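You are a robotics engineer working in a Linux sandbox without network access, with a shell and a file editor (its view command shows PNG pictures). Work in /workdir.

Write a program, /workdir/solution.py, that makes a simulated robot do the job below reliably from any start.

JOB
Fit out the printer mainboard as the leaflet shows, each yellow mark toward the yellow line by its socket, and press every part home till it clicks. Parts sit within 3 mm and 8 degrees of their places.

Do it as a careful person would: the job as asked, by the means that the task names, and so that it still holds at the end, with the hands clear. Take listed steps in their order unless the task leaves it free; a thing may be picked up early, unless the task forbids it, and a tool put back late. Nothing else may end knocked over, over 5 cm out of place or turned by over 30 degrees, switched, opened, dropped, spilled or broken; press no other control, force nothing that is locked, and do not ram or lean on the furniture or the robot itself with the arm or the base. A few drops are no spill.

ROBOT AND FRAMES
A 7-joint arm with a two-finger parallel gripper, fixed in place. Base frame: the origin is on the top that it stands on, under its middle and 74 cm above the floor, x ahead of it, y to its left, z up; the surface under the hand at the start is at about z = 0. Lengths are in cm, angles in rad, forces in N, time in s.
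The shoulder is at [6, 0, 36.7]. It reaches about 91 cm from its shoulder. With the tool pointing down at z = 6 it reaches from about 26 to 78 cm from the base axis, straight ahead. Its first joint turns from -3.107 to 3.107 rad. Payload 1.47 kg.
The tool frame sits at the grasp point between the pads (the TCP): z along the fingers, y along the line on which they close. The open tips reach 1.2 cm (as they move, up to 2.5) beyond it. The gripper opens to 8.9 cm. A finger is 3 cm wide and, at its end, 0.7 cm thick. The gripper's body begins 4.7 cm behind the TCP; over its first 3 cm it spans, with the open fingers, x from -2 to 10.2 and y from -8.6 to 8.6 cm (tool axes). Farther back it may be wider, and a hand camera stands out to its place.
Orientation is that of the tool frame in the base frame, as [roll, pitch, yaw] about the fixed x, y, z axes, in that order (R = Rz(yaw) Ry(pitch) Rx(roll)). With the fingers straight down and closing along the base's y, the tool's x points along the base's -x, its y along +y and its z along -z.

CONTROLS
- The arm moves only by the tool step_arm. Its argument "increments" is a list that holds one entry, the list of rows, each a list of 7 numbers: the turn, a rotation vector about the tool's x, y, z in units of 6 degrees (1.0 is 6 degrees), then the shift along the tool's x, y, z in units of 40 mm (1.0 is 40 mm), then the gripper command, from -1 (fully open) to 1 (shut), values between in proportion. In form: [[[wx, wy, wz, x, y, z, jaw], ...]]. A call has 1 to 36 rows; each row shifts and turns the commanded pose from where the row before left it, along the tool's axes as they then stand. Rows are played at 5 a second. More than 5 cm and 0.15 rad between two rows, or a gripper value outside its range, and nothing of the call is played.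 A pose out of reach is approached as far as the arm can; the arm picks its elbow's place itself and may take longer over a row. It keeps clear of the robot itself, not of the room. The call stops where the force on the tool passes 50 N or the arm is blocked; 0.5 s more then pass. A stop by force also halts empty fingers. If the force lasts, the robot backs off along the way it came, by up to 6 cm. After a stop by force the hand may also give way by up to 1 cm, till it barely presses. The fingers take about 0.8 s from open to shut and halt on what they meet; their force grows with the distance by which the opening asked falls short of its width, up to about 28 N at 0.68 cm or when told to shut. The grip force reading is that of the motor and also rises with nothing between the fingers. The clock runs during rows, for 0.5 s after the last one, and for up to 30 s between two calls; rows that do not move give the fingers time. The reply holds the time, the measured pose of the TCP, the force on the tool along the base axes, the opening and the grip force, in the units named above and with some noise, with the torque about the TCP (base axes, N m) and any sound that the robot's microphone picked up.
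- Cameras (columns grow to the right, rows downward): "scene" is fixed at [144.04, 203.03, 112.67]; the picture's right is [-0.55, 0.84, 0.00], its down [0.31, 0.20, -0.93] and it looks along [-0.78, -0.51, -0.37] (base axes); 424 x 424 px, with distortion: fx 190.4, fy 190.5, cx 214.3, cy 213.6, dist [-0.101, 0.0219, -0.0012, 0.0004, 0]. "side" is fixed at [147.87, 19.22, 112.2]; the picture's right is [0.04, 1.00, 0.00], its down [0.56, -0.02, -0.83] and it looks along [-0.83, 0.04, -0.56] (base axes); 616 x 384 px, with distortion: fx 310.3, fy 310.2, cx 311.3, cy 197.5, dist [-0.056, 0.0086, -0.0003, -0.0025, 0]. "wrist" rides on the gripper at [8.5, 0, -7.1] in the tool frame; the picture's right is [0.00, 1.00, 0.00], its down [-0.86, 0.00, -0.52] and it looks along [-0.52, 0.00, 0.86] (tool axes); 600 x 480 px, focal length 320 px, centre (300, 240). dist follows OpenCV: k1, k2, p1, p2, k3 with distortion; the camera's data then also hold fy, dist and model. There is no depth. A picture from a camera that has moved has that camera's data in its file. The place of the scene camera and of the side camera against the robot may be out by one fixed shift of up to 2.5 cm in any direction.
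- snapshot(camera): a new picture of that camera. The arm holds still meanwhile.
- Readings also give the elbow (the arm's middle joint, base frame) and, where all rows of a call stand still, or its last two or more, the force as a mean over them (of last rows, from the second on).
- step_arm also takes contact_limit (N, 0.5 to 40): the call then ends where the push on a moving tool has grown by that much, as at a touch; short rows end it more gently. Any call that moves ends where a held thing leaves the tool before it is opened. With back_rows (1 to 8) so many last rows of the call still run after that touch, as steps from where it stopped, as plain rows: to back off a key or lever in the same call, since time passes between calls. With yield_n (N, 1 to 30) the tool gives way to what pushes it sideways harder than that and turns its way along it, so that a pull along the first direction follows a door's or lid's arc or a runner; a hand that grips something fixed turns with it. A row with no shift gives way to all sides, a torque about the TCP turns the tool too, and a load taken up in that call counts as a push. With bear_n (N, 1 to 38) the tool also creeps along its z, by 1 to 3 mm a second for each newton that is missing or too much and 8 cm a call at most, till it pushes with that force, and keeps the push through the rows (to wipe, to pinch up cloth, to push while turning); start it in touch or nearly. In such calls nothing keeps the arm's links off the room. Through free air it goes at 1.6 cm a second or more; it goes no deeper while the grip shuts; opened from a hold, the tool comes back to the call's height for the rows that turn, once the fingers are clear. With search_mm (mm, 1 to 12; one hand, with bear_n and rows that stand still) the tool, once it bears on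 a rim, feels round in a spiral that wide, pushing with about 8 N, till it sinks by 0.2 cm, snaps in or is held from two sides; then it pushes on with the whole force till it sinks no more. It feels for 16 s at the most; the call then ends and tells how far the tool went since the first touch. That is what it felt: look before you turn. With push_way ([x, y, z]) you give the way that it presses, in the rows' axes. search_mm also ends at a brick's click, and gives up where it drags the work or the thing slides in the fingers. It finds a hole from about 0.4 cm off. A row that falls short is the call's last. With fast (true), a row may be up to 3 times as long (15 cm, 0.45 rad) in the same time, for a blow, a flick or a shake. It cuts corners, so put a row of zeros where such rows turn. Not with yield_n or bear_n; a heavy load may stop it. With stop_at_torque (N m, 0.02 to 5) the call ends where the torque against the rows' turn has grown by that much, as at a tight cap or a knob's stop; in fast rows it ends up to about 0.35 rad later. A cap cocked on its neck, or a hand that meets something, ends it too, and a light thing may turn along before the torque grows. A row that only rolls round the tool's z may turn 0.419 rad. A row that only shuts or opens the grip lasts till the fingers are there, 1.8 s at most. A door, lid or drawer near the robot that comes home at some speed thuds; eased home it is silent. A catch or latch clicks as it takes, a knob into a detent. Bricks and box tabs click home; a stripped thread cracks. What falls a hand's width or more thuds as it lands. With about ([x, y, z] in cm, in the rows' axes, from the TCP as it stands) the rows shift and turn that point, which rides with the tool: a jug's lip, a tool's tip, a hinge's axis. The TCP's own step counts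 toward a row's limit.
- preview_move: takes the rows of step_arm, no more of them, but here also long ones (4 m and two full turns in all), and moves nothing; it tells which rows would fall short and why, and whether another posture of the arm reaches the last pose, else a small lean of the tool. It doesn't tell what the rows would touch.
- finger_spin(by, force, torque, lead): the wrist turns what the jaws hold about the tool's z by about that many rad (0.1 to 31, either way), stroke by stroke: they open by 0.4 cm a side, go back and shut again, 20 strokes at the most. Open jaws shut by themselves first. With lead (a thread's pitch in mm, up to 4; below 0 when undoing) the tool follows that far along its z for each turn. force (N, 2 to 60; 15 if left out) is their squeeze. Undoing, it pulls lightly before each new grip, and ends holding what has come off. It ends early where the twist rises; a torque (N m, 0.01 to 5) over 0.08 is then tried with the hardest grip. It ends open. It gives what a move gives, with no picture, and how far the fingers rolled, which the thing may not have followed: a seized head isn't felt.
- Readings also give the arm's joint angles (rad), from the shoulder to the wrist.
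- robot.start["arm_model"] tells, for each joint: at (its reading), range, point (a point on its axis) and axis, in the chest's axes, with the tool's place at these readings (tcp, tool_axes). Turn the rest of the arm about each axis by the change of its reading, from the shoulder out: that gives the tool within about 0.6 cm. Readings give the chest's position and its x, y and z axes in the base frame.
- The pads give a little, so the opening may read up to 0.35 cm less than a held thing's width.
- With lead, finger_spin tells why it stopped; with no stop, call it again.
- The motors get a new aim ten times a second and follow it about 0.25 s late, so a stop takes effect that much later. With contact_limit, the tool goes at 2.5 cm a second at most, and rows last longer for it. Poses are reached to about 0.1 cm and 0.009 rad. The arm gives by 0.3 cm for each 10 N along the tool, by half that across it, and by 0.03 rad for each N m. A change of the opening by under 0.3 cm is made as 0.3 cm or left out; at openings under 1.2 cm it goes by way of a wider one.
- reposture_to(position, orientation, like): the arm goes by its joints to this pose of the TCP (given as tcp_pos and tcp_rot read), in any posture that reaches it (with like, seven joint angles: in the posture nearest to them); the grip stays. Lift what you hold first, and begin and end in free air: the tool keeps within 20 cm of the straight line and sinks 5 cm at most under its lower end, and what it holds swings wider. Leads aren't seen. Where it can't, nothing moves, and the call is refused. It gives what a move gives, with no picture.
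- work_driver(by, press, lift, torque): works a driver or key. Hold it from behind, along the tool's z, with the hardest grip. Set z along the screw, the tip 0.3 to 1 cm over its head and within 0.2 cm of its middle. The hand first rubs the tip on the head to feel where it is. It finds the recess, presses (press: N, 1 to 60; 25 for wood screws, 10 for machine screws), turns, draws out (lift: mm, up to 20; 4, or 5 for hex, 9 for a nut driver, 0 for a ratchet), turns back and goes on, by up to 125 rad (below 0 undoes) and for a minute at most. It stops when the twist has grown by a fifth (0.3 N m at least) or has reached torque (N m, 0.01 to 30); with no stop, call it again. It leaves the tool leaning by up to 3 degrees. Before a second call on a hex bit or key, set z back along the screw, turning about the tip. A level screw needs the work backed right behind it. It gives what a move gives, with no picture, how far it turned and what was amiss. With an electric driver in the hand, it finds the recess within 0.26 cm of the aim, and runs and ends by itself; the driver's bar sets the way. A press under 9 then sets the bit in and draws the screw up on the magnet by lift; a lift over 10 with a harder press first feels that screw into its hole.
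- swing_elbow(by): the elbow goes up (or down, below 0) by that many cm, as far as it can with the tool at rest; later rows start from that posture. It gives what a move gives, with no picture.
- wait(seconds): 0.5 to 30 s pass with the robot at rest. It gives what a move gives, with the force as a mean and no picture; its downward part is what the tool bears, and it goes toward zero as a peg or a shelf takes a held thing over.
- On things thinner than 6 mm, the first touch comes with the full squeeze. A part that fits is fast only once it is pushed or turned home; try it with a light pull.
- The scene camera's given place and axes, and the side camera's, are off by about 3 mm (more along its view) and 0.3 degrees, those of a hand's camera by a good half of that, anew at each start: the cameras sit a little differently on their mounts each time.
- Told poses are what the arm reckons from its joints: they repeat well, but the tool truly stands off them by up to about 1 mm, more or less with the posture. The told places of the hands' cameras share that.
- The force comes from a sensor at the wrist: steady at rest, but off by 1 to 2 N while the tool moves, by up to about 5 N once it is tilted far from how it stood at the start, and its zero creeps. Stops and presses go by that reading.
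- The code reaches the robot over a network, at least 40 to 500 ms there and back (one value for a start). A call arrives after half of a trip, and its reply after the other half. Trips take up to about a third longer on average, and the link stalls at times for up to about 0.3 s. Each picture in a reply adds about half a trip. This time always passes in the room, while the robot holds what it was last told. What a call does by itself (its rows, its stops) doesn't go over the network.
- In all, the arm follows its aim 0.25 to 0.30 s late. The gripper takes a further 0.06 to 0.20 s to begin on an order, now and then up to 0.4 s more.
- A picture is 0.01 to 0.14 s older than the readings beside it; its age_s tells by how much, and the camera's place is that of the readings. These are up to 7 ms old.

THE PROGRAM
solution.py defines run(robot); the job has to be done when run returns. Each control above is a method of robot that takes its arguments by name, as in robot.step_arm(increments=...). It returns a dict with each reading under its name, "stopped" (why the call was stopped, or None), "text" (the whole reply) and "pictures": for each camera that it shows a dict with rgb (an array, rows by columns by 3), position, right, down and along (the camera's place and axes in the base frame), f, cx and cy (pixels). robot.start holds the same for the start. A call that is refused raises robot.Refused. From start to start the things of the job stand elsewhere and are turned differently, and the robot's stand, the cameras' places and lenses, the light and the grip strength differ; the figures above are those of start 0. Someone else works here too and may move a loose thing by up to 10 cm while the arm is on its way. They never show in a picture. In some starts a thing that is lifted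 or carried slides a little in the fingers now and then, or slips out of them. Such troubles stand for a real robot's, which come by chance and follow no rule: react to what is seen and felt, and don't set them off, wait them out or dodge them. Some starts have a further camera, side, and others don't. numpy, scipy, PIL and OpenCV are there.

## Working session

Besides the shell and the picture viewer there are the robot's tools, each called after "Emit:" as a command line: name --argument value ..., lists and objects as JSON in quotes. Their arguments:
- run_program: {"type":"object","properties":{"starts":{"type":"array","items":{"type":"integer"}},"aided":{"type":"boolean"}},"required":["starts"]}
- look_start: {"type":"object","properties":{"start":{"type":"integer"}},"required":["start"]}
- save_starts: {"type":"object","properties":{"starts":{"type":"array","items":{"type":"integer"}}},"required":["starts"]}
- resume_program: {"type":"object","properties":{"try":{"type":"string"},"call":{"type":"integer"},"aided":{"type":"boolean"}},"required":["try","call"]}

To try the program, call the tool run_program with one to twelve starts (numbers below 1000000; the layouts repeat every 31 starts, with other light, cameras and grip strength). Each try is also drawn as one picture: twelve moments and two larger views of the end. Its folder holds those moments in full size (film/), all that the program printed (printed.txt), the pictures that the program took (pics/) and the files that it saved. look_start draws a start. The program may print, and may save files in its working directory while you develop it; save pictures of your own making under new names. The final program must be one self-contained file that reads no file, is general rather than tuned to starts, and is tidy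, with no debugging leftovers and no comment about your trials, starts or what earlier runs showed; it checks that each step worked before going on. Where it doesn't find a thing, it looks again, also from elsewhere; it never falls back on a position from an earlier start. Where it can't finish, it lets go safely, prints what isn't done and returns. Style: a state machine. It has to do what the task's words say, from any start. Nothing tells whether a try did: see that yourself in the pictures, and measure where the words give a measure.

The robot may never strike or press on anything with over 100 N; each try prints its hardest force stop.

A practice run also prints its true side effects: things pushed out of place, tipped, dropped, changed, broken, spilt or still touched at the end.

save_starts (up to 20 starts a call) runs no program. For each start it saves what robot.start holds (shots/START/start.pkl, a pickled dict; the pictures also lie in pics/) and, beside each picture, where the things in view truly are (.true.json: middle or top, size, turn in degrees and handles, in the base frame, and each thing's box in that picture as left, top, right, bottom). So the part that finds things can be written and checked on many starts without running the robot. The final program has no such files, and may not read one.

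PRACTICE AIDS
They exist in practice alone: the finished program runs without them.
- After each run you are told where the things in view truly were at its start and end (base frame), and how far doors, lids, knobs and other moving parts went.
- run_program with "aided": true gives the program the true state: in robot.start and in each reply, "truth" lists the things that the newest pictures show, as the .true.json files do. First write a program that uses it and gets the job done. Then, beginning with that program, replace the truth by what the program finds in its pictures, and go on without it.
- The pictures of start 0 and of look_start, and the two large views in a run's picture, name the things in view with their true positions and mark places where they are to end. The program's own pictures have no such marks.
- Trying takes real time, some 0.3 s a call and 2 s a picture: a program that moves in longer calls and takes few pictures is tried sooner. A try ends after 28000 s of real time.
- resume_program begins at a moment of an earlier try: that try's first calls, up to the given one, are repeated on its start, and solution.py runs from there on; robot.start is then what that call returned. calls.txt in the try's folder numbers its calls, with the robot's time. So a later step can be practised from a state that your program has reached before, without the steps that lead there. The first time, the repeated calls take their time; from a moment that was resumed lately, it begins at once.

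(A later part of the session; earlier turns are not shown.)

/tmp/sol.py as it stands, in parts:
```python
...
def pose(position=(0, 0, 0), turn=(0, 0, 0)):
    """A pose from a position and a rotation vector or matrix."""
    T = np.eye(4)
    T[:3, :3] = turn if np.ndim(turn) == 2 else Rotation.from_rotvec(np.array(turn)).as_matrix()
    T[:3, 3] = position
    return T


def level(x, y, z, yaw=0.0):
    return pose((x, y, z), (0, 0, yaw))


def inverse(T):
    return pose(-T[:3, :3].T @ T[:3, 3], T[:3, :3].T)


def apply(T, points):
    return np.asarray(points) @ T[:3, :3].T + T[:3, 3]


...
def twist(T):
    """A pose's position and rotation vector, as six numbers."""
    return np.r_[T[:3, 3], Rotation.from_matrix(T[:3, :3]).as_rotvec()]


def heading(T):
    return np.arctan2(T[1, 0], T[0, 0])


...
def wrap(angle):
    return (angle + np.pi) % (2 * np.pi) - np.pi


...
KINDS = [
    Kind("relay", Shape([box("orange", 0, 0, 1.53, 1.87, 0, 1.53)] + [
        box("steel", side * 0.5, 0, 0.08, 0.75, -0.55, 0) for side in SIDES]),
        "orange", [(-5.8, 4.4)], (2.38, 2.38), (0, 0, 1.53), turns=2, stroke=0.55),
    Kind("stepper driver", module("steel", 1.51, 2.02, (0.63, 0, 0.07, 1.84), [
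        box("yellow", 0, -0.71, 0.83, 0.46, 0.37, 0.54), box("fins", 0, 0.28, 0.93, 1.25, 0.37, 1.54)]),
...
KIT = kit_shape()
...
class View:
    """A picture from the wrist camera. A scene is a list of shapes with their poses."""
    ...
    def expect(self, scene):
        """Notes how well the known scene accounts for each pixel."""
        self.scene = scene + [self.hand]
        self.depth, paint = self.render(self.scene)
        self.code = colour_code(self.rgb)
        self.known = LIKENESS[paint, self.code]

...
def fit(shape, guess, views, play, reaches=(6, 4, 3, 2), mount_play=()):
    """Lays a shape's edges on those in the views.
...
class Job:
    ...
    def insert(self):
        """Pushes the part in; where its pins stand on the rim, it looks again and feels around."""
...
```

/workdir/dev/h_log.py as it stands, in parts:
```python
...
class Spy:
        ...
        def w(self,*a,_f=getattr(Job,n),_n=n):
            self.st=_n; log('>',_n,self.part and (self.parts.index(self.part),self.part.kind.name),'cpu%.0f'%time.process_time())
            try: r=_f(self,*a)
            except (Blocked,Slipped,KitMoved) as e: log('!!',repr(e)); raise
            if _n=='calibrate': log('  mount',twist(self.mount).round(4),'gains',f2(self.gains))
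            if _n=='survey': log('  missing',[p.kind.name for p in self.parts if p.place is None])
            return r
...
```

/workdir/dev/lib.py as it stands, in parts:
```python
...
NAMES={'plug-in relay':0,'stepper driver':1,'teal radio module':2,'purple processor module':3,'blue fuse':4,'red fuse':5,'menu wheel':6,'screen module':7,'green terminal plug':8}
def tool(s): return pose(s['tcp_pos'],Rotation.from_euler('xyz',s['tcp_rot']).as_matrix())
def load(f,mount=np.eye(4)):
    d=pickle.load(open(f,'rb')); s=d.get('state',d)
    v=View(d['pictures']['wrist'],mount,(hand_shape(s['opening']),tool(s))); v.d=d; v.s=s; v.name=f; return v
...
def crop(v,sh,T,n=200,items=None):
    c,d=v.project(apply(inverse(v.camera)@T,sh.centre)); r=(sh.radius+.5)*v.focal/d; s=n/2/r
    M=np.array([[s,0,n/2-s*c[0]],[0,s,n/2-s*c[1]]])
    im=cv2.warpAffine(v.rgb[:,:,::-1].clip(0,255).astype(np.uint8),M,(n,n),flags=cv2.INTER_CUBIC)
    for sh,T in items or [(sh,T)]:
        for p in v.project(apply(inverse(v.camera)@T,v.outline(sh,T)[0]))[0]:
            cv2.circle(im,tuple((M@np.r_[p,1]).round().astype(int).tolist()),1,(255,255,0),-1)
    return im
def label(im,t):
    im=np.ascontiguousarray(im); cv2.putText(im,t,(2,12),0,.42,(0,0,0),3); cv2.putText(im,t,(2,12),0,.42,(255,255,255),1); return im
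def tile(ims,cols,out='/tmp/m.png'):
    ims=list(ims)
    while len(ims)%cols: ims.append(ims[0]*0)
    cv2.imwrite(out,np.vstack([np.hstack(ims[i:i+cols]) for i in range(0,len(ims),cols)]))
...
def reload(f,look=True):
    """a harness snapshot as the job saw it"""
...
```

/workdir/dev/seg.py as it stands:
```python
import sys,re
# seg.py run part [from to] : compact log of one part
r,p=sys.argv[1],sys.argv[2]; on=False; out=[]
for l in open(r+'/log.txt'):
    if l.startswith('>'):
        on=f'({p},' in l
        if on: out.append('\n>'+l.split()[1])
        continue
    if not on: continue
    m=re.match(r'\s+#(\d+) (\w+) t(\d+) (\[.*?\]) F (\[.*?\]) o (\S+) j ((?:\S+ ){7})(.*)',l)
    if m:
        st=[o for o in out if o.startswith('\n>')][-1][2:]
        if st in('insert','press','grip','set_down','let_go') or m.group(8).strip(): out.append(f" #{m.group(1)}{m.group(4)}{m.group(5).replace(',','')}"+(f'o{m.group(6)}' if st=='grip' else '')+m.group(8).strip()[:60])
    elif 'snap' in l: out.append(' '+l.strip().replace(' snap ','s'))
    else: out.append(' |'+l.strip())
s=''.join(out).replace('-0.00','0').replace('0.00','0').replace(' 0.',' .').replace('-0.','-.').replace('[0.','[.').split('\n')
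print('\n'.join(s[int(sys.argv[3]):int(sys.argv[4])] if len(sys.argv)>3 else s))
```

```bash
cd /workdir && python3 dev/seg.py runs/010_start59 5 | cut -c1-1500
```

```text
>approach |plan socket [8.80 4.60 3.38] close [0 1 0] tip [0 .28 .62] lean 0 0 w 1.25 [1.00 1.00] fall 0 cost .78 #176s29 |kit d [-.01 .02 -.02 0 .01 .03] |sight e0.91 c0.72 g2.3 d [.08 .02 0 0 0 0] at [16.06 8.47 2.46 0 0 0]
>grip #177[16.06 8.76 8.12][-.1 -.7 .1]o2.29 #178[16.07 8.82 6.04][.1 -.2 -.1]o2.29 #179[16.07 8.78 5.60][.1 -.2 -.2]o2.29 #180[16.07 8.77 5.61][.2 .4 .3]o1.24
>carry
>align #183s30 |kit d [.02 .02 -.01 0 0 .04] |sight e0.60 c0.48 g0.6 d [-.01 0 -.01 0 0 0] at [8.75 4.54 6.59 0 0 0] |sight e0.12 c0.66 g1.2 d [-.02 0 -.01 0 0 0] at [9.25 4.54 6.22 0 -.48 0] |sight e0.69 c0.62 g1.2 d [0 0 0 0 0 0] at [9.48 4.54 5.68 0 -.07 0]
>insert #184[8.37 4.89 8.48][.2 -.4 -.2] #185[8.40 4.89 8.30][.1 -.3 -.2] #186[8.39 4.89 8.04][-.1 -.3 -.1] #187[8.39 4.90 7.86][.0 -.3 -.2] #188[8.37 4.89 7.60][.0 -.3 -.1] #189[8.37 4.89 7.40][.0 -.2 -.3] #190[8.36 4.92 7.22][.0 -.1 .4] #191[8.36 4.92 7.22][-.6 1.4 5.5] #192[8.36 4.92 7.22][-.9 1.0 9.5] #193[8.36 4.92 7.21][-1.5 1.7 14.6] #194[8.33 4.91 7.19][-1.4 1.9 18.4] #195[8.31 4.91 7.17][-1.0 4.3 23.7] |push -.31 click False F [-1.00 4.30 23.70] off [.03 .03 .31]
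>let_go #196[8.33 4.90 7.18][.1 -.3 -.2] #197[8.32 4.91 7.17][.0 -.3 -.3] #198[8.35 4.88 13.05][.0 -.2 -.4]
>check #199s31 |kit d [-.01 .01 .03 0 -.01 -.02] |sight e0.76 c0.20 g-1.4 d [.01 0 .07 0 0 0] at [8.81 4.60 3.45 0 0 0] |sight e0.38 c0.20 g-1.5 d [0 .01 -.05 0 0 0] at [8.80 4.61 3.73 0 0 0]
>press #200[8.80 4.72 13.00][.1 -.3 -.2] #201[8.77 4.69 10.32][.2 -.1 -.4] #202[8.79 4.67 10.32][.1 -.2 -.3] #203[8.78 4.67 8.44][.2 -.3 -.5] #204[8.77 4.65 8.21][.1 -.3 -.2] #205[8.86 4.68 7.83][-.3 -.2 -.2] #206[8.83 4.67 7.67][.1 -.2 -.2] #207[8.80 4.71 7.52][.2 -.3 -.3] #208[8.80 4.73 7.28][.2 -.3 -.2] #209[8.81 4.75 7.07][.2 -.5 -.1] |push -.31 click False F [.20 -.50 -.10] off [.05 .01 .31] #210[8.88 4.74 12.92][.3 -.6 -.7]
>check #211s32 |kit d [0 -.06 -.02 0 0 .02] |sight e0.46 c0.21 g-.9 d [-.01 0 .01 0 0 0] at [8.79 4.60 3.39 0 0 0] |sight e0.45 c0.22 g-.7 d [0 0 -.01 0 0 0] at [8.80 4.60 3.77 0 0 0]
>locate #213s33 |kit d [-.01 -.02 .02 0 0 -.07] |loose n1 e1.00 c0.76 g2.3 [7.69 4.43 3.00] z [-.67 .03 .74] x [.74 .01 .67] #215s34 |kit d [-.01 .06 -.02 0 .02 .10] #217s35 |kit d [.01 -.02 .02 0 -.01 -.12] #219s36 |kit d [-.02 -.03 -.02 0 0 .20] |loose n3 e0.89 c0.82 g6.9 [7.58 4.66 3.86] z [-.66 0 .76] x [.75 -.02 .66]
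>approach |plan socket [8.80 4.60 3.38] close [0 1 0] tip [1.18 .28 .51] lean -33 7 w 1.25 [1.00 1.00] fall 0 cost 1.66
>grip #222[7.02 4.86 9.24][.7 -.2 .0]o2.29 #223[7.01 4.93 7.22][.7 -.3 -.1]o2.29 #224[7.04 4.86 6.75][.4 -.1 -.1]o2.29 #225[7.05 4.84 6.76][1.4 -.1 -.2]o1.24
>carry #226[7.11 4.90 10.17][.6 -.2 -.3]{'heard': 'pop'}
>align #230s37 |kit d [.14 .16 .04 0 -.01 -.21] |sight e0.15 c0.37 g0.6 d [-.01 0 0 0 0 0] at [8.63 4.47 6.49 0 0 0] |sight e0.69 c0.78 g2.4 d [.01 0 0 0 0 0] at [8.50 4.47 5.88 0 -.24 0] |sight e0.48 c0.77 g2.2 d [.02 0 .02 0 0 0] at [8.26 4.47 5.91 0 .19 0]
>insert #231[11.26 4.82 7.54][-.1 -.4 -.4] #232[11.26 4.93 7.36][-.1 -.5 -.3] #233[11.17 4.93 7.01][1.3 -.4 .8] #234[11.18 4.93 6.93][3.3 -.4 2.1] #235[11.03 4.85 6.76][5.1 .4 3.7] #236[11.04 4.87 6.67][4.8 1.1 6.6] #237[11.02 4.86 6.64][3.5 1.0 12.7] #238[11.02 4.87 6.63][4.2 2.5 16.4] #239[10.99 4.86 6.59][3.1 1.9 21.3] #240[10.96 4.84 6.54][2.7 2.1 26.4] #241[10.95 4.84 6.52][2.8 1.5 28.8] |push .02 click False F [2.80 1.50 28.80] off [.30 -.04 .10]
>let_go #242[10.96 4.82 6.61][1.1 .2 5.2] #243[10.97 4.81 6.63][.1 -.8 -.1] #244[10.99 4.75 12.92][.2 -.9 -.1]
>check #245s38 |kit d [.04 .03 -.02 0 .01 -.04] |sight e0.91 c0.75 g2.4 d [.04 0 .12 -.01 .01 0] at [8.84 4.60 3.50 -.01 .01 0] |sight e0.87 c0.78 g2.4 d [.01 0 .01 -.01 0 0] at [8.81 4.60 3.79 -.01 0 0]
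>press #246[8.81 4.72 12.96][.1 -.2 -.3] #247[8.75 4.74 10.39][.1 -.3 -.1] #248[8.78 4.71 10.39][.1 -.2 -.2] #249[8.74 4.70 8.47][.1 -.4 -.2] #250[8.84 4.70 8.17][.2 -.5 -.3] #251[8.77 4.73 8.07][-.8 .0 4.7] #252[8.77 4.75 8.04][-1.4 1.2 9.9] #253[8.79 4.74 8.03][-1.1 .7 12.4] #254[8.79 4.74 7.93][-2.0 .8 15.0]{'heard': 'snap'} |push .56 click True F [-2.00 .80 15.00] off [.04 -.01 -.56] #255[8.83 4.66 12.96][.3 -.3 -.6]
>check #256s39 |kit d [-.08 -.17 0 .01 .01 -.11] |sight e0.93 c0.82 g2.4 d [.04 -.01 .20 .01 .01 0] at [8.84 4.59 3.58 .01 .01 0] |sight e0.93 c0.82 g2.3 d [.04 .01 -.10 0 .01 0] at [8.84 4.61 3.68 0 .01 0]
>next_part
```

```bash
cd /workdir && python3 dev/seg.py runs/010_start36 10 0 14 | cut -c1-1200; grep -n "^#\|^ *[0-9]" runs/010_start36/calls.txt | tail -32 | head -12 | cut -c1-400
```

```text
>locate #618s75 |kit d [-.08 -.01 -.03 -.01 -.01 -.09] |loose n1 e1.00 c0.96 g2.8 [14.58 -14.15 .50] z [-.11 -.01 -.99] x [.92 .37 -.10] #621s76 |kit d [.07 .15 .01 0 0 0] #625s77 |kit d [-.07 -.07 0 0 .01 .14] #629s78 |kit d [.10 -.08 0 0 -.01 -.11] |loose n3 e0.92 c0.86 g6.2 [14.62 -14.16 .70] z [-.03 -.02 -1.00] x [-.77 .63 .01]
>approach |plan flat [-16.00 -2.75 2.30] close [ 0 -1  0] tip [-.55 0 .61] lean -30 60 w 1.80 [1.00 1.00] fall 0 cost 4.01
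>grip #633[13.35 -15.48 5.62][.1 -.6 .3]o2.77 #634[13.37 -15.45 3.41][.3 -.5 .5]o2.77 #635[13.33 -15.43 3.13][.3 -.5 .2]o2.77 #636[13.31 -15.41 3.10][.3 -.4 .3]o1.7
>carry #639[-8.98 -8.36 11.12][.9 -1.1 .1]the held thing left the tool; the commanded pose is now the  |!! Slipped()
>after_slip
>locate #643s79 |kit d [-.03 .02 .03 0 .01 .01] |loose n1 e1.00 c0.93 g2.4 [-7.26 -8.48 .88] z [.12 .98 -.17] x [-.99 .13 .05] #646s80 |kit d [.04 -.03 -.02 0 -.01 -.01] #650s81 |kit d [-.03 .03 .03 .01 .02 .05] #654s82 |kit d [.03 .03 -.01 0 -.02 .07] |loose n3 e0.75 c0.81 g6.3 [-7.16 -8.69 2.17] z [-.08 -1.00 -.01] x [.70 -.06 .71]
>approach |plan flat [-16.00 -3.00 1.41] close [ 0 -1  0] tip [.59 0 1.57] lean -30 60 w 1.80 [1.00 1.00] fall 0 cost 3.17
>grip #658[-7.27 -10.85 6.34][.5 -.8 .7]o2.77 #659[-7.33 -10.80 4.16][.4 -.7 .3]o2.77 #660[-7.32 -10.80 3.78][.6 -.5 .3]o2.77 #661[-7.33 -10.79 3.77][.5 -.5 .4]o1.81
>carry |REFUSED reposture_to it found no way there; nothing moved |!! Blocked('it found no way there; nothing moved')
>after_block
>carry |REFUSED reposture_to it found no way there; nothing moved |!! Blocked('it found no way there; nothing moved')
>after_block
>carry |REFUSED reposture_to it found no way there; nothing moved |!! Blocked('it found no way there; nothing moved')
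660:660 1021.7 s step_arm
661:661 1023.7 s step_arm
662:662 1025.5 s step_arm
663:663 1026.9 s step_arm
664:664 1029.0 s step_arm
665:665 1031.3 s step_arm
666:666 1033.3 s step_arm
667:667 1035.4 s step_arm
668:668 1037.7 s step_arm
669:669 1039.8 s step_arm
670:670 1041.8 s step_arm
671:671 1044.0 s step_arm
```

```bash
cd /workdir && cat > /tmp/t1.py <<'E'
import sys; sys.path.insert(0,'dev')
from lib import *
first=True
for f in sorted(glob.glob('runs/010_*/s*_align.pkl')):
    d=pickle.load(open(f,'rb')); kinds=[k for k in KINDS for _ in k.sockets]; k=kinds[d['part']]
    T=tool(d['state']); c=apply(T@d['held'],k.shape.centre)
    ts=[t for t in d['truth'] if 'centre' in t and any(t['name'].startswith(n) and KINDS[i] is k for n,i in NAMES.items())]
    if not ts: print(f,'none'); continue
    t=min(ts,key=lambda t:np.linalg.norm(t['centre']-c))
    if first: print(t); first=False
    print(f[9:22],k.name[:10],'d',(T[:3,:3].T@(t['centre']-c)).round(2),t['size'],'yaw %.0f'%np.degrees(wrap(np.radians(t['yaw'])-heading(T@d['held']))),{a:b for a,b in t.items() if a not in('name','centre','size','yaw','box','boxes','top')})
E
python3 /tmp/t1.py | cut -c1-230
```

```text
{'name': 'plug-in relay', 'centre': [51.8, -28.4, 7.1], 'size': [1.6, 1.9, 2.1], 'yaw': -180.0, 'tilt': 0, 'foot_top_z': [6.0, 8.1]}
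start31/s013_ relay d [ 0.19 -0.09 -0.05] [1.6, 1.9, 2.1] yaw 0 {'tilt': 0, 'foot_top_z': [6.0, 8.1]}
start31/s016_ stepper dr d [ 0.18  0.01 -0.06] [1.5, 2.0, 2.2] yaw -0 {'tilt': 0, 'foot_top_z': [6.1, 8.3]}
start31/s019_ stepper dr d [-0.15  0.04 -0.14] [1.5, 2.0, 2.2] yaw -0 {'tilt': 1, 'foot_top_z': [6.1, 8.4]}
start31/s025_ stepper dr d [-0.09  0.04 -0.06] [1.5, 2.0, 2.2] yaw -1 {'tilt': 2, 'foot_top_z': [6.0, 8.3]}
start31/s031_ stepper dr d [-0.14 -0.03 -0.08] [1.5, 2.0, 2.2] yaw -1 {'tilt': 3, 'foot_top_z': [6.0, 8.3]}
start31/s036_ stepper dr d [-0.06 -0.1  -0.03] [1.5, 2.0, 2.2] yaw -0 {'tilt': 1, 'foot_top_z': [5.9, 8.2]}
start31/s041_ stepper dr d [-0.13 -0.01 -0.04] [1.5, 2.0, 2.2] yaw -0 {'tilt': 1, 'foot_top_z': [5.9, 8.2]}
start31/s044_ stepper dr d [-0.12 -0.06 -0.06] [1.5, 2.0, 2.2] yaw -0 {'tilt': 0, 'foot_top_z': [6.0, 8.2]}
start31/s047_ radio modu d [ 0.11  0.   -0.05] [2.8, 1.6, 1.6] yaw -0 {'tilt': 1, 'foot_top_z': [6.0, 7.6]}
start31/s054_ radio modu d [ 0.19 -0.05  0.03] [2.8, 1.6, 1.6] yaw 0 {'tilt': 1, 'foot_top_z': [5.9, 7.5]}
start31/s057_ processor  d [ 0.1  -0.04 -0.11] [4.7, 1.8, 1.8] yaw -0 {'tilt': 2, 'foot_top_z': [6.0, 7.9]}
start31/s062_ blue fuse d [-0.06 -0.11  0.07] [0.6, 1.9, 1.9] yaw 0 {'tilt': 1, 'foot_top_z': [6.0, 7.9]}
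start31/s081_ blue fuse d [0.12 0.04 0.04] [0.6, 1.9, 1.9] yaw 180 {'tilt': 8, 'foot_top_z': [5.8, 7.7]}
start31/s090_ blue fuse d [ 0.04  0.16 -0.04] [0.6, 1.9, 1.9] yaw 180 {'tilt': 1, 'foot_top_z': [6.1, 7.9]}
start36/s013_ relay d [ 0.03  0.02 -0.05] [1.6, 1.9, 2.1] yaw -1 {'tilt': 1, 'foot_top_z': [6.0, 8.1]}
start36/s016_ stepper dr d [ 0.1   0.03 -0.03] [1.5, 2.0, 2.2] yaw 0 {'tilt': 1, 'foot_top_z': [6.0, 8.2]}
start36/s019_ stepper dr d [ 0.21 -0.07 -0.08] [1.5, 2.0, 2.2] yaw -0 {'tilt': 0, 'foot_top_z': [6.0, 8.3]}
start36/s024_ stepper dr d [ 0.14 -0.07 -0.01] [1.5, 2.0, 2.2] yaw -0 {'tilt': 0, 'foot_top_z': [6.0, 8.2]}
start36/s027_ stepper dr d [ 0.04  0.03 -0.02] [1.5, 2.0, 2.2] yaw -0 {'tilt': 0, 'foot_top_z': [6.0, 8.2]}
start36/s033_ stepper dr d [ 0.07 -0.01  0.11] [1.5, 2.0, 2.2] yaw -0 {'tilt': 16, 'foot_top_z': [5.6, 8.3]}
start36/s039_ stepper dr d [-0.02  0.11 -0.01] [1.5, 2.0, 2.2] yaw -0 {'tilt': 5, 'foot_top_z': [6.0, 8.4]}
start36/s042_ radio modu d [ 0.09  0.04 -0.01] [2.8, 1.6, 1.6] yaw -0 {'tilt': 2, 'foot_top_z': [6.0, 7.6]}
start36/s048_ radio modu d [-0.02  0.02 -0.08] [2.8, 1.6, 1.6] yaw 0 {'tilt': 3, 'foot_top_z': [5.9, 7.7]}
start36/s051_ processor  d [-0.07  0.03 -0.  ] [4.7, 1.8, 1.8] yaw -0 {'tilt': 0, 'foot_top_z': [6.0, 7.8]}
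start36/s054_ blue fuse d [ 0.01 -0.02 -0.05] [0.6, 1.9, 1.9] yaw 180 {'tilt': 0, 'foot_top_z': [6.0, 7.8]}
start36/s062_ blue fuse d [ 0.14 -0.02  0.02] [0.6, 1.9, 1.9] yaw 180 {'tilt': 2, 'foot_top_z': [5.9, 7.8]}
start36/s069_ blue fuse d [ 0.17  0.03 -0.01] [0.6, 1.9, 1.9] yaw 180 {'tilt': 3, 'foot_top_z': [6.0, 7.9]}
start36/s073_ red fuse d [ 0.06 -0.01  0.04] [0.6, 1.9, 1.9] yaw -0 {'tilt': 0, 'foot_top_z': [6.0, 7.9]}
start59/s013_ relay d [-0.15  0.01  0.09] [1.6, 1.9, 2.1] yaw -0 {'tilt': 0, 'foot_top_z': [6.0, 8.1]}
start59/s016_ stepper dr d [ 0.09  0.05 -0.04] [1.5, 2.0, 2.2] yaw 0 {'tilt': 1, 'foot_top_z': [5.9, 8.2]}
start59/s019_ stepper dr d [-0.04 -0.04 -0.02] [1.5, 2.0, 2.2] yaw -0 {'tilt': 0, 'foot_top_z': [6.0, 8.2]}
start59/s022_ stepper dr d [-0.03 -0.   -0.04] [1.5, 2.0, 2.2] yaw -0 {'tilt': 0, 'foot_top_z': [6.0, 8.2]}
start59/s025_ stepper dr d [-0.02 -0.02  0.02] [1.5, 2.0, 2.2] yaw 0 {'tilt': 0, 'foot_top_z': [6.0, 8.2]}
start59/s030_ stepper dr d [-0.06 -0.03  0.05] [1.5, 2.0, 2.2] yaw 0 {'tilt': 0, 'foot_top_z': [5.9, 8.1]}
start59/s037_ stepper dr d [-0.08 -0.05  0.01] [1.5, 2.0, 2.2] yaw 1 {'tilt': 1, 'foot_top_z': [5.9, 8.1]}
start59/s041_ radio modu d [-0.   -0.02  0.07] [2.8, 1.6, 1.6] yaw 0 {'tilt': 0, 'foot_top_z': [5.9, 7.6]}
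```

```bash
cd /workdir && ls runs/008_start8 | head -30 | tr '\n' ' '; ls runs/007_start7 | head -20| tr '\n' ' '; ls runs/006_start7 | head -20| tr '\n' ' '; sed -n 1,64p dev/mech.py | cut -c1-220
```

```text
cal.pkl calls.txt film film.png pics printed.txt snap_bluefuse_drop.pkl snap_bluefuse_drop2.pkl snap_bluefuse_rest.pkl snap_cal0.pkl snap_cal1.pkl snap_cal2.pkl snap_driver0_done.pkl snap_driver0_held.pkl snap_driver0_rest.pkl snap_driver1_done.pkl snap_driver1_held.pkl snap_driver1_rest.pkl snap_driver2_done.pkl snap_driver2_grip.pkl snap_driver2_held.pkl snap_driver2_rest.pkl snap_driver3_done.pkl snap_driver3_held.pkl snap_driver3_rest.pkl snap_driver4_done.pkl snap_driver4_held.pkl snap_driver4_rest.pkl snap_end.pkl snap_high.pkl calls.txt film film.png pics printed.txt snap_bluefuse_done.pkl snap_bluefuse_held.pkl snap_driver0_done.pkl snap_driver0_held.pkl snap_driver1_done.pkl snap_driver1_held.pkl snap_driver2_done.pkl snap_driver2_held.pkl snap_driver3_done.pkl snap_driver3_held.pkl snap_driver4_done.pkl snap_driver4_held.pkl snap_end.pkl snap_plug0_done.pkl snap_plug0_held.pkl calls.txt film film.png pics printed.txt snap_0_-18_5.pkl snap_0_-7_-3.pkl snap_0_-7_3.pkl snap_0_0_-3.pkl snap_0_0_3.pkl snap_0_17_5.pkl snap_0_18_-5.pkl snap_0_25_5.pkl snap_0_7_-3.pkl snap_0_7_3.pkl snap_180_-18_5.pkl snap_180_-25_-4.pkl snap_180_-25_5.pkl snap_180_-7_-3.pkl snap_180_-7_3.pkl import pickle
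wrap=lambda a:(a+np.pi)%(2*np.pi)-np.pi
def down(p,yaw):
    c,s=np.cos(yaw),np.sin(yaw)
    return pose(p,np.array([[c,s,0],[s,-c,0],[0,0,-1.]]))
def rotvec(T): return Rot.from_matrix(T[:3,:3]).as_rotvec()
def heading(T): return np.arctan2(T[1,0],T[0,0])
az=lambda q: np.arctan2(q[1],q[0]-6)
def up(T,h): return pose((0,0,h))@T
class Arm:
    def __init__(s,robot):
        s.r=robot; s.take(robot.start); s.jaw=-1.; s.n=0; s.C=s.T.copy(); s.keys=set(robot.start)
    def take(s,d):
        s.d=d; s.T=pose(d['tcp_pos'],Rot.from_euler('xyz',d['tcp_rot']).as_matrix())
    def go(s,*Ts,step=4.,still=0,tag='',**kw):
        rows=[]; C=s.C
        for T in Ts:
            w=rotvec(inv(C)@T); d=T[:3,3]-C[:3,3]
            roll=np.linalg.norm(d)<1e-6 and np.hypot(*w[:2])<1e-6
            if roll: w[:2]=0; d*=0
            n=int(max(1,np.ceil(np.linalg.norm(d)/step),np.ceil(np.linalg.norm(w)/(.3 if roll else .14))))
            for i in range(n): rows.append([*(w/n/np.radians(6)),*((C@pose(turn=w*i/n))[:3,:3].T@d/n/4),s.jaw])
            C=T
        rows=[[float(x) for x in r] for r in rows]+[[0,0,0,0,0,0,s.jaw]]*still
        for i in range(0,len(rows),36):
            s.take(s.r.step_arm(increments=[rows[i:i+36]],**kw))
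            if s.d['stopped']: break
        s.C=C.copy()
        if s.d['stopped'] or 'bear_n' in kw: s.C=s.T.copy()
        elif np.linalg.norm(s.d['contact_force'])<1.5:
            E=inv(s.C)@s.T; k=1 if np.linalg.norm(E[:3,3])>.25 or np.linalg.norm(rotvec(E))>.02 else .3
            s.C=s.C@pose(E[:3,3]*k,rotvec(E)*k)
        s.log(tag,C)
        return s.d
    def log(s,tag,C):
        d=s.d
        print(f'{tag:8}',d['tcp_pos'],'e',(s.T-C)[:3,3].round(2),'F',d['contact_force'],'o',d['opening'],d['grip_force'],'j3',d['joint angles'][2],'t',d['clock'],(d['stopped'] or '')[:200],{k:v for k,v in d.items() if k 
    def grip(s,w):
        s.jaw=float(np.clip(1-2*w/8.88,-1,1)); s.take(s.r.step_arm(increments=[[[0,0,0,0,0,0,s.jaw]]])); s.log('grip',s.C)
    def fly(s,T):
        a0=az(s.C[:3,3]); j0=s.d['joint angles'][6]; j0=j0+wrap(a0-heading(s.C)-j0)
        j1=wrap(az(T[:3,3])-heading(T))
        n=int(abs(j1-j0)/2.5)+1
        s.go(*[s.C@pose(turn=(0,0,(j1-j0)*(i+1)/n)) for i in range(n)],T,tag='fly')
    def snap(s,name):
        d=s.r.snapshot(camera='wrist'); d['state']={k:v for k,v in s.d.items() if k!='pictures'}
        d['state']['jaw']=s.jaw; pickle.dump(d,open(f'snap_{name}.pkl','wb')); return d
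# name, rest(x,y,yaw), socket, grip point, tip height, heading, width
L=[('relay',(-21.8,8.5,0),(-5.8,4.4),(0,0),.3,90,1.5)]
L+=[(f'driver{i}',r,(-2.4+2.8*i,4.6),(0,.15),.42,90,.92) for i,r in enumerate([(16,8.5,0),(21.8,8.5,0),(27.6,8.5,90),(21.8,1.5,-90),(27.6,1.5,0)])]
L+=[('radio',(16,1.5,0),(7.4,0),(-.2,0),.42,0,1.),('processor',(-16,5.5,90),(.2,0),(.25,0),.42,0,1.14),('blue fuse',(-21.8,1.5,90),(-5.8,-4.4),(0,0),.2,90,.57),('red fuse',(-21.8,-5.5,0),(-5.8,0),(0,0),.2,90,.57)]
L+=[('wheel',None,(7.8,-4.4),(0,0),.3,90,1.8),('screen',(19,-5.5,0),(.8,-4.6),(0,0),.12,0,3.)]
L+=[(f'plug{i}',r,(-9.4,4.4-4.4*i),(0,0),.3,90,1.16) for i,r in enumerate([(-27.6,8.5,0),(-27.6,1.5,90),(-27.6,-5.5,0)])]
def board_truth(a):
    t=[t for t in a.r.start['truth'] if t['name']=='screen module'][0]
    return pose((*t['centre'][:2],0),(0,0,np.radians(t['yaw'])))@pose((-19,5.5,0))
def plan(a,B,item):
    name,r,s,g,tip,h,w=item
    if r is None:
        t=[t for t in a.r.start['truth'] if t['name']=='menu wheel'][0]; P=pose((*t['centre'][:2],0),B[:3,:3]); S=B@pose((*s,3.2))
    else: P=B@pose((r[0],r[1],2.45),(0,0,np.radians(r[2]))); S=B@pose((*s,3.38))
    Gs=[down((*g,tip+2.53),np.radians(h+k)) for k in(0,180)]
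    G=min(Gs,key=lambda G:max(abs(wrap(az((X@G)[:3,3])-heading(X@G))) for X in(P,S)))
    return P@G,S@G,S
```

```bash
cd /workdir && cat > /tmp/t2.py <<'E'
import sys; sys.path.insert(0,'dev')
from lib import *
G={'relay':(0,(0,0),.3),'driver':(1,(0,.15),.42),'radio':(2,(-.2,0),.42),'processor':(3,(.25,0),.42),'bluefuse':(4,(0,0),.2),'redfuse':(5,(0,0),.2),'wheel':(6,(0,0),.3),'screen':(7,(0,0),.12),'plug':(8,(0,0),.3)}
for f in sorted(glob.glob('runs/00[789]_*/snap_*_held.pkl')):
    d=pickle.load(open(f,'rb')); n=f.split('_')[-2].rstrip('0123456789')
    if n not in G: continue
    i,g,tip=G[n]; k=KINDS[i]
    T=tool(d['state']); c=apply(T,(0,0,2.3))
    ts=[t for t in d['truth'] if 'centre' in t and any(t['name'].startswith(n) and KINDS[i] is k for n,i in NAMES.items())]
    if not ts: continue
    t=min(ts,key=lambda t:np.linalg.norm(t['centre']-c))
    P=level(*t['centre'],np.radians(t['yaw']))@pose(-k.shape.centre)
    e=apply(inverse(T)@P,(*g,tip+2.53))
    if np.abs(e).max()>0.2 or t['tilt']>2: print(f[5:],e.round(2),'tilt',t['tilt'])
print(len(glob.glob('runs/00[789]_*/snap_*_held.pkl')))
E
python3 /tmp/t2.py | cut -c1-230
```

```text
007_start7/snap_bluefuse_held.pkl [ 3.62 -8.36  3.27] tilt 88
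007_start7/snap_driver4_held.pkl [-0.08  0.04  1.34] tilt 0
007_start7/snap_plug0_held.pkl [ -1.5  -20.86   2.76] tilt 0
007_start7/snap_plug1_held.pkl [  2.97 -20.82   2.81] tilt 0
007_start7/snap_plug2_held.pkl [  0.24 -20.88   1.96] tilt 0
007_start7/snap_processor_held.pkl [ 0.09 -0.07 -0.34] tilt 1
007_start7/snap_redfuse_held.pkl [ -6.69 -13.24   2.2 ] tilt 0
007_start7/snap_screen_held.pkl [-2.73 -0.32 -0.03] tilt 13
007_start7/snap_wheel_held.pkl [-8.76 12.05  4.58] tilt 0
008_start3/snap_driver4_held.pkl [-0.31  0.08 -0.03] tilt 0
008_start3/snap_screen_held.pkl [-0.11 -0.34  0.13] tilt 6
008_start5/snap_bluefuse_held.pkl [-0.31 -0.06  0.06] tilt 1
008_start5/snap_plug1_held.pkl [-0.36 -0.06 -0.04] tilt 0
008_start5/snap_screen_held.pkl [-0.21 -0.05 -0.05] tilt 0
008_start6/snap_plug0_held.pkl [-0.21  0.04 -0.01] tilt 1
008_start6/snap_plug1_held.pkl [-0.22  0.06 -0.1 ] tilt 0
008_start8/snap_driver2_held.pkl [-0.08 -0.01  0.25] tilt 1
008_start9/snap_driver3_held.pkl [-0.33  0.03  0.06] tilt 0
008_start9/snap_plug1_held.pkl [-0.21 -0.05  0.09] tilt 1
008_start9/snap_processor_held.pkl [-0.2  -0.02  0.03] tilt 0
008_start9/snap_radio_held.pkl [-0.24 -0.04  0.06] tilt 1
94
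```

```bash
cd /workdir && cat > /tmp/t3.py <<'E'
import sys; sys.path.insert(0,'dev')
from lib import *
ims=[]
for f in ['31/s013','36/s042','36/s051','36/s054','31/s062','36/s073','31/s019','59/s030']:
    v=reload(glob.glob(f'runs/010_start{f}*')[0]); T=v.tool@v.d['held']
    ims+=[label(crop(v,v.kind.shape,T,330,items=[(v.kind.shape,level(0,0,-100))]),f),crop(v,v.kind.shape,T,330)]
tile(ims,4)
E
python3 /tmp/t3.py
```

```text
(no output)
```

View /tmp/m.png

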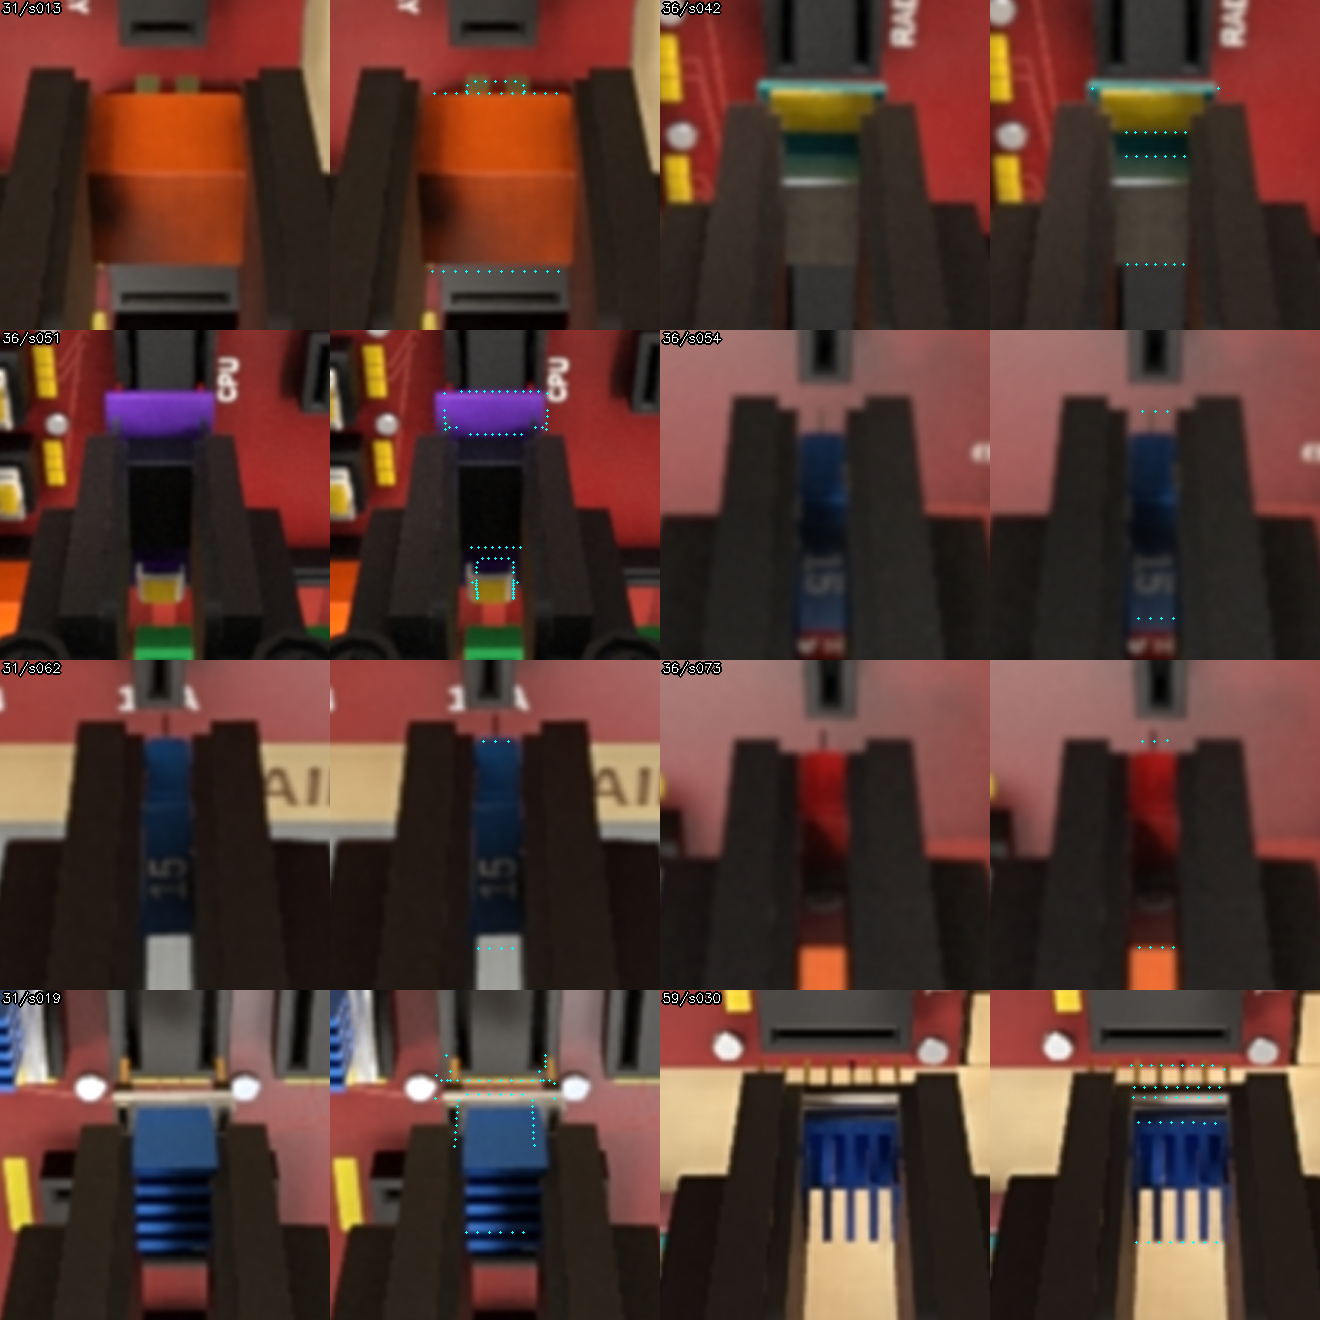

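```bash
cd /workdir && cat > /tmp/t4.py <<'E'
import sys; sys.path.insert(0,'dev')
from lib import *
d=pickle.load(open('shots/0/start.pkl','rb')); v=View(d['pictures']['wrist'],np.eye(4),None); C=inverse(tool(d))@v.told; print(twist(C))
for st in ('align','approach','check','insert','locate'):
    X=[]
    for f in sorted(glob.glob(f'runs/010_start31/s*_{st}.pkl')):
        v=load(f); X.append(twist(inverse(tool(v.s))@v.told@inverse(C)))
        if st=='align': print(f[-14:],X[-1],v.d['pictures']['wrist'].get('age_s'))
    print(st,np.std(X,0),np.abs(X).max(0))
d=pickle.load(open('runs/008_start8/snap_driver2_held.pkl','rb')); print(d.keys()); print(d['text'][:400])
E
python3 /tmp/t4.py
```

```text
[ 8.6   -0.071 -7.01  -0.425 -0.426  1.529]
s013_align.pkl [-0.123  0.103 -0.048 -0.002 -0.003 -0.003] 0.031
s016_align.pkl [ 0.032  0.18  -0.023 -0.001  0.    -0.003] 0.033
s019_align.pkl [-0.175  0.198 -0.122 -0.002  0.    -0.002] 0.039
s025_align.pkl [ 0.01   0.215 -0.035 -0.003  0.003  0.   ] 0.029
s031_align.pkl [-0.049  0.177 -0.048 -0.003  0.004 -0.001] 0.027
s036_align.pkl [-0.063  0.149 -0.061 -0.     0.001 -0.002] 0.024
s041_align.pkl [-0.162  0.131  0.03  -0.002  0.001 -0.003] 0.022
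s044_align.pkl [-0.041  0.204 -0.043 -0.003  0.002 -0.   ] 0.042
s047_align.pkl [-0.21   0.157 -0.082 -0.002 -0.001 -0.003] 0.013
s054_align.pkl [-0.082  0.102 -0.037  0.    -0.005 -0.002] 0.014
s057_align.pkl [-0.173  0.097 -0.024 -0.002 -0.002 -0.003] 0.014
s062_align.pkl [-0.057  0.115 -0.021 -0.003  0.001 -0.005] 0.016
s081_align.pkl [-0.129  0.033 -0.034  0.002 -0.001 -0.003] 0.04
s090_align.pkl [ 0.045  0.124 -0.044  0.001  0.005 -0.004] 0.042
align [0.078 0.049 0.033 0.001 0.003 0.001] [0.21  0.215 0.122 0.003 0.005 0.005]
approach [0.057 0.055 0.019 0.002 0.002 0.   ] [0.176 0.179 0.053 0.003 0.004 0.003]
check [0.044 0.032 0.033 0.001 0.002 0.001] [0.171 0.215 0.108 0.004 0.004 0.003]
insert [0.07  0.04  0.024 0.001 0.002 0.   ] [0.182 0.153 0.078 0.002 0.003 0.003]
locate [0.061 0.065 0.028 0.002 0.002 0.002] [0.227 0.219 0.09  0.004 0.004 0.006]
dict_keys(['stopped', 'text', 'taken', 'truth', 'pictures', 'state'])
taken
```

```bash
cd /workdir && cat > /tmp/t4.py <<'E'
import sys; sys.path.insert(0,'dev')
from lib import *
for r in ('31','36','59'):
    A=[];b=[];w=[];S=[]
    for f in sorted(glob.glob(f'runs/010_start{r}/s*.pkl')):
        v=load(f); T=tool(v.s); A.append(np.hstack([T[:3,:3],np.eye(3)])); b.append(v.told[:3,3]-T[:3,3]); S.append(f.split('_')[-1][:-4])
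        if not w: C0=inverse(T)@v.told
        w.append(twist(v.told@inverse(T@C0))[3:])
    A=np.array(A);S=np.array(S)
    for y in (np.array(b),np.array(w)*57.3):
        x=np.linalg.lstsq(A.reshape(-1,6),y.ravel(),rcond=None)[0]; res=y-A@x
        print(r,x,{s:res[S==s].std(0).round(3).tolist() for s in ('calibrate','approach','align','check','locate')})
E
python3 /tmp/t4.py
```

```text
31 [ 8.513  0.005 -7.057 -0.055 -0.028 -0.024] {'calibrate': [0.021, 0.019, 0.014], 'approach': [0.012, 0.017, 0.013], 'align': [0.048, 0.053, 0.037], 'check': [0.028, 0.025, 0.026], 'locate': [0.03, 0.026, 0.024]}
31 [ 0.168  0.08   0.203 -0.066  0.15   0.095] {'calibrate': [0.047, 0.034, 0.098], 'approach': [0.035, 0.027, 0.027], 'align': [0.067, 0.07, 0.066], 'check': [0.046, 0.027, 0.048], 'locate': [0.044, 0.04, 0.092]}
36 [ 8.512 -0.003 -7.056 -0.085  0.033 -0.038] {'calibrate': [0.018, 0.035, 0.009], 'approach': [0.014, 0.013, 0.014], 'align': [0.036, 0.029, 0.04], 'check': [0.024, 0.021, 0.036], 'locate': [0.026, 0.024, 0.025]}
36 [ 0.04   0.087  0.007  0.052  0.085 -0.122] {'calibrate': [0.008, 0.036, 0.073], 'approach': [0.029, 0.039, 0.034], 'align': [0.055, 0.042, 0.134], 'check': [0.041, 0.039, 0.043], 'locate': [0.043, 0.041, 0.067]}
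59 [ 8.51  -0.003 -7.038  0.065 -0.061 -0.009] {'calibrate': [0.009, 0.016, 0.028], 'approach': [0.012, 0.012, 0.011], 'align': [0.023, 0.017, 0.042], 'check': [0.019, 0.03, 0.026], 'locate': [0.016, 0.017, 0.018]}
59 [-0.061  0.039  0.035  0.131  0.013  0.001] {'calibrate': [0.034, 0.041, 0.056], 'approach': [0.03, 0.03, 0.037], 'align': [0.062, 0.05, 0.066], 'check': [0.05, 0.039, 0.038], 'locate': [0.045, 0.022, 0.079]}
```

```bash
cd /workdir && grep -h "mount" runs/010_*/log.txt; cat start0/pics/000_wrist.json; cat > /tmp/t5.py <<'E'
import sys; sys.path.insert(0,'dev')
from lib import *
X=[]
for s in range(31):
    d=pickle.load(open(f'shots/{s}/start.pkl','rb')); v=View(d['pictures']['wrist'],np.eye(4),None); C=inverse(tool(d))@v.told; X.append(np.r_[C[:3,3],C[:3,2],C[:3,0],v.focal,v.centre])
X=np.array(X); print(X.mean(0),X.std(0),sep='\n')
a=np.arctan2(-X[:,3].mean(),X[:,5].mean()); print(a,np.degrees(a))
NOM=pose((8.51,0,-7.05),np.array([[0,1,0],[-np.cos(a),0,-np.sin(a)],[-np.sin(a),0,np.cos(a)]]).T)
for r in ('31','36','59'):
    V=[load(f) for f in sorted(glob.glob(f'runs/010_start{r}/s*_approach.pkl'))]
    d=np.mean([v.told[:3,3]-(tool(v.s)@NOM)[:3,3] for v in V],0); e=np.mean([twist(v.told@inverse(tool(v.s)@NOM))[3:] for v in V],0)
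    print(r,d,e*57.3,np.std([twist(v.told@inverse(tool(v.s)@NOM))[3:] for v in V],0)*57.3)
    for fix in (0,1):
        V=[reload(f,False) for f in sorted(glob.glob(f'runs/010_start{r}/s*_calibrate.pkl'))]
        for v in V:
            if fix: v.told=pose(v.told[:3,3]-d,pose(turn=-e)[:3,:3]@v.told[:3,:3]); v.camera=v.told
            v.expect([])
        kit,edges=fit(KIT,V[0].kit,V,(1,1,0.03,0.001,0.001,0.05),(20,14,9,6,4,3,2),mount_play=(0.2,0.2,0.3,0.004,0.004,0.004))
        print('  ',fix,twist(kit),round(edges,3),twist(inverse(V[0].told)@V[0].camera)*[1,1,1,57.3,57.3,57.3])
        print('      per view',[twist(inverse(kit)@fit(KIT,kit,[v],(0.2,0.2,0.001,0.001,0.001,0.01),(4,2))[0])[:2].round(2).tolist() for v in V])
E
python3 /tmp/t5.py
```

```text
  mount [ 0.0203 -0.0705  0.0458 -0.0031  0.0007  0.0006] gains [0.87 0.90 0.94]
  mount [-1.760e-02  7.870e-02 -1.154e-01 -3.000e-04 -3.000e-04 -1.000e-04] gains [1.09 1.06 1.04]
  mount [ 0.0152 -0.1098 -0.2567 -0.0007 -0.0006 -0.0005] gains [0.87 0.87 0.89]
{"position": [21.58, -28.0, 34.49], "right": [0.0012, 1.0, 0.0002], "down": [0.8561, -0.0012, 0.5168], "along": [0.5168, -0.0005, -0.8561], "f": 320.5, "cx": 300.0, "cy": 240.0, "age_s": 0.027}[  8.509  -0.009  -7.027  -0.517   0.      0.856   0.      1.     -0.    320.5   299.5   239.5  ]
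[0.048 0.065 0.016 0.001 0.001 0.    0.001 0.    0.001 0.    0.    0.   ]
0.5431083373321075 31.11781554749717
31 [-0.056 -0.028 -0.02 ] [-0.061  0.156  0.069] [0.046 0.024 0.027]
   0 [ 45.88  -24.087   0.001  -0.002  -0.     -3.139] 0.942 [ 0.02  -0.071  0.046 -0.177  0.04   0.034]
      per view [[-0.0, -0.01], [-0.01, 0.01], [0.01, 0.01], [0.0, -0.01]]
   1 [ 45.994 -24.038   0.002   0.      0.     -3.14 ] 0.945 [ 0.024 -0.079  0.062 -0.175  0.052  0.038]
      per view [[-0.01, -0.01], [-0.01, 0.01], [0.01, 0.01], [0.0, -0.01]]
36 [-0.089  0.029 -0.023] [ 0.042  0.071 -0.086] [0.025 0.047 0.034]
   0 [30.864 44.027 -0.002  0.     0.     1.572] 0.926 [-0.018  0.079 -0.115 -0.019 -0.018 -0.003]
      per view [[0.0, -0.01], [-0.01, 0.01], [0.03, -0.01], [-0.01, 0.0]]
   1 [30.979 43.984 -0.002 -0.     0.     1.573] 0.931 [-0.026  0.067 -0.096 -0.022 -0.02  -0.003]
      per view [[0.0, -0.01], [-0.01, 0.01], [0.02, -0.0], [-0.01, 0.0]]
59 [ 0.055 -0.053 -0.006] [ 0.102  0.012 -0.015] [0.034 0.03  0.037]
   0 [ 36.091 -24.018  -0.001   0.001   0.     -3.141] 0.952 [ 0.015 -0.11  -0.257 -0.043 -0.033 -0.028]
      per view [[-0.02, 0.01], [0.01, 0.0], [0.01, 0.0], [0.0, -0.01]]
   1 [ 36.04  -23.999  -0.001   0.001  -0.     -3.14 ] 0.954 [ 0.011 -0.115 -0.253 -0.045 -0.028 -0.023]
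      per view [[-0.02, 0.01], [0.01, 0.0], [0.01, 0.0], [-0.0, -0.01]]
```

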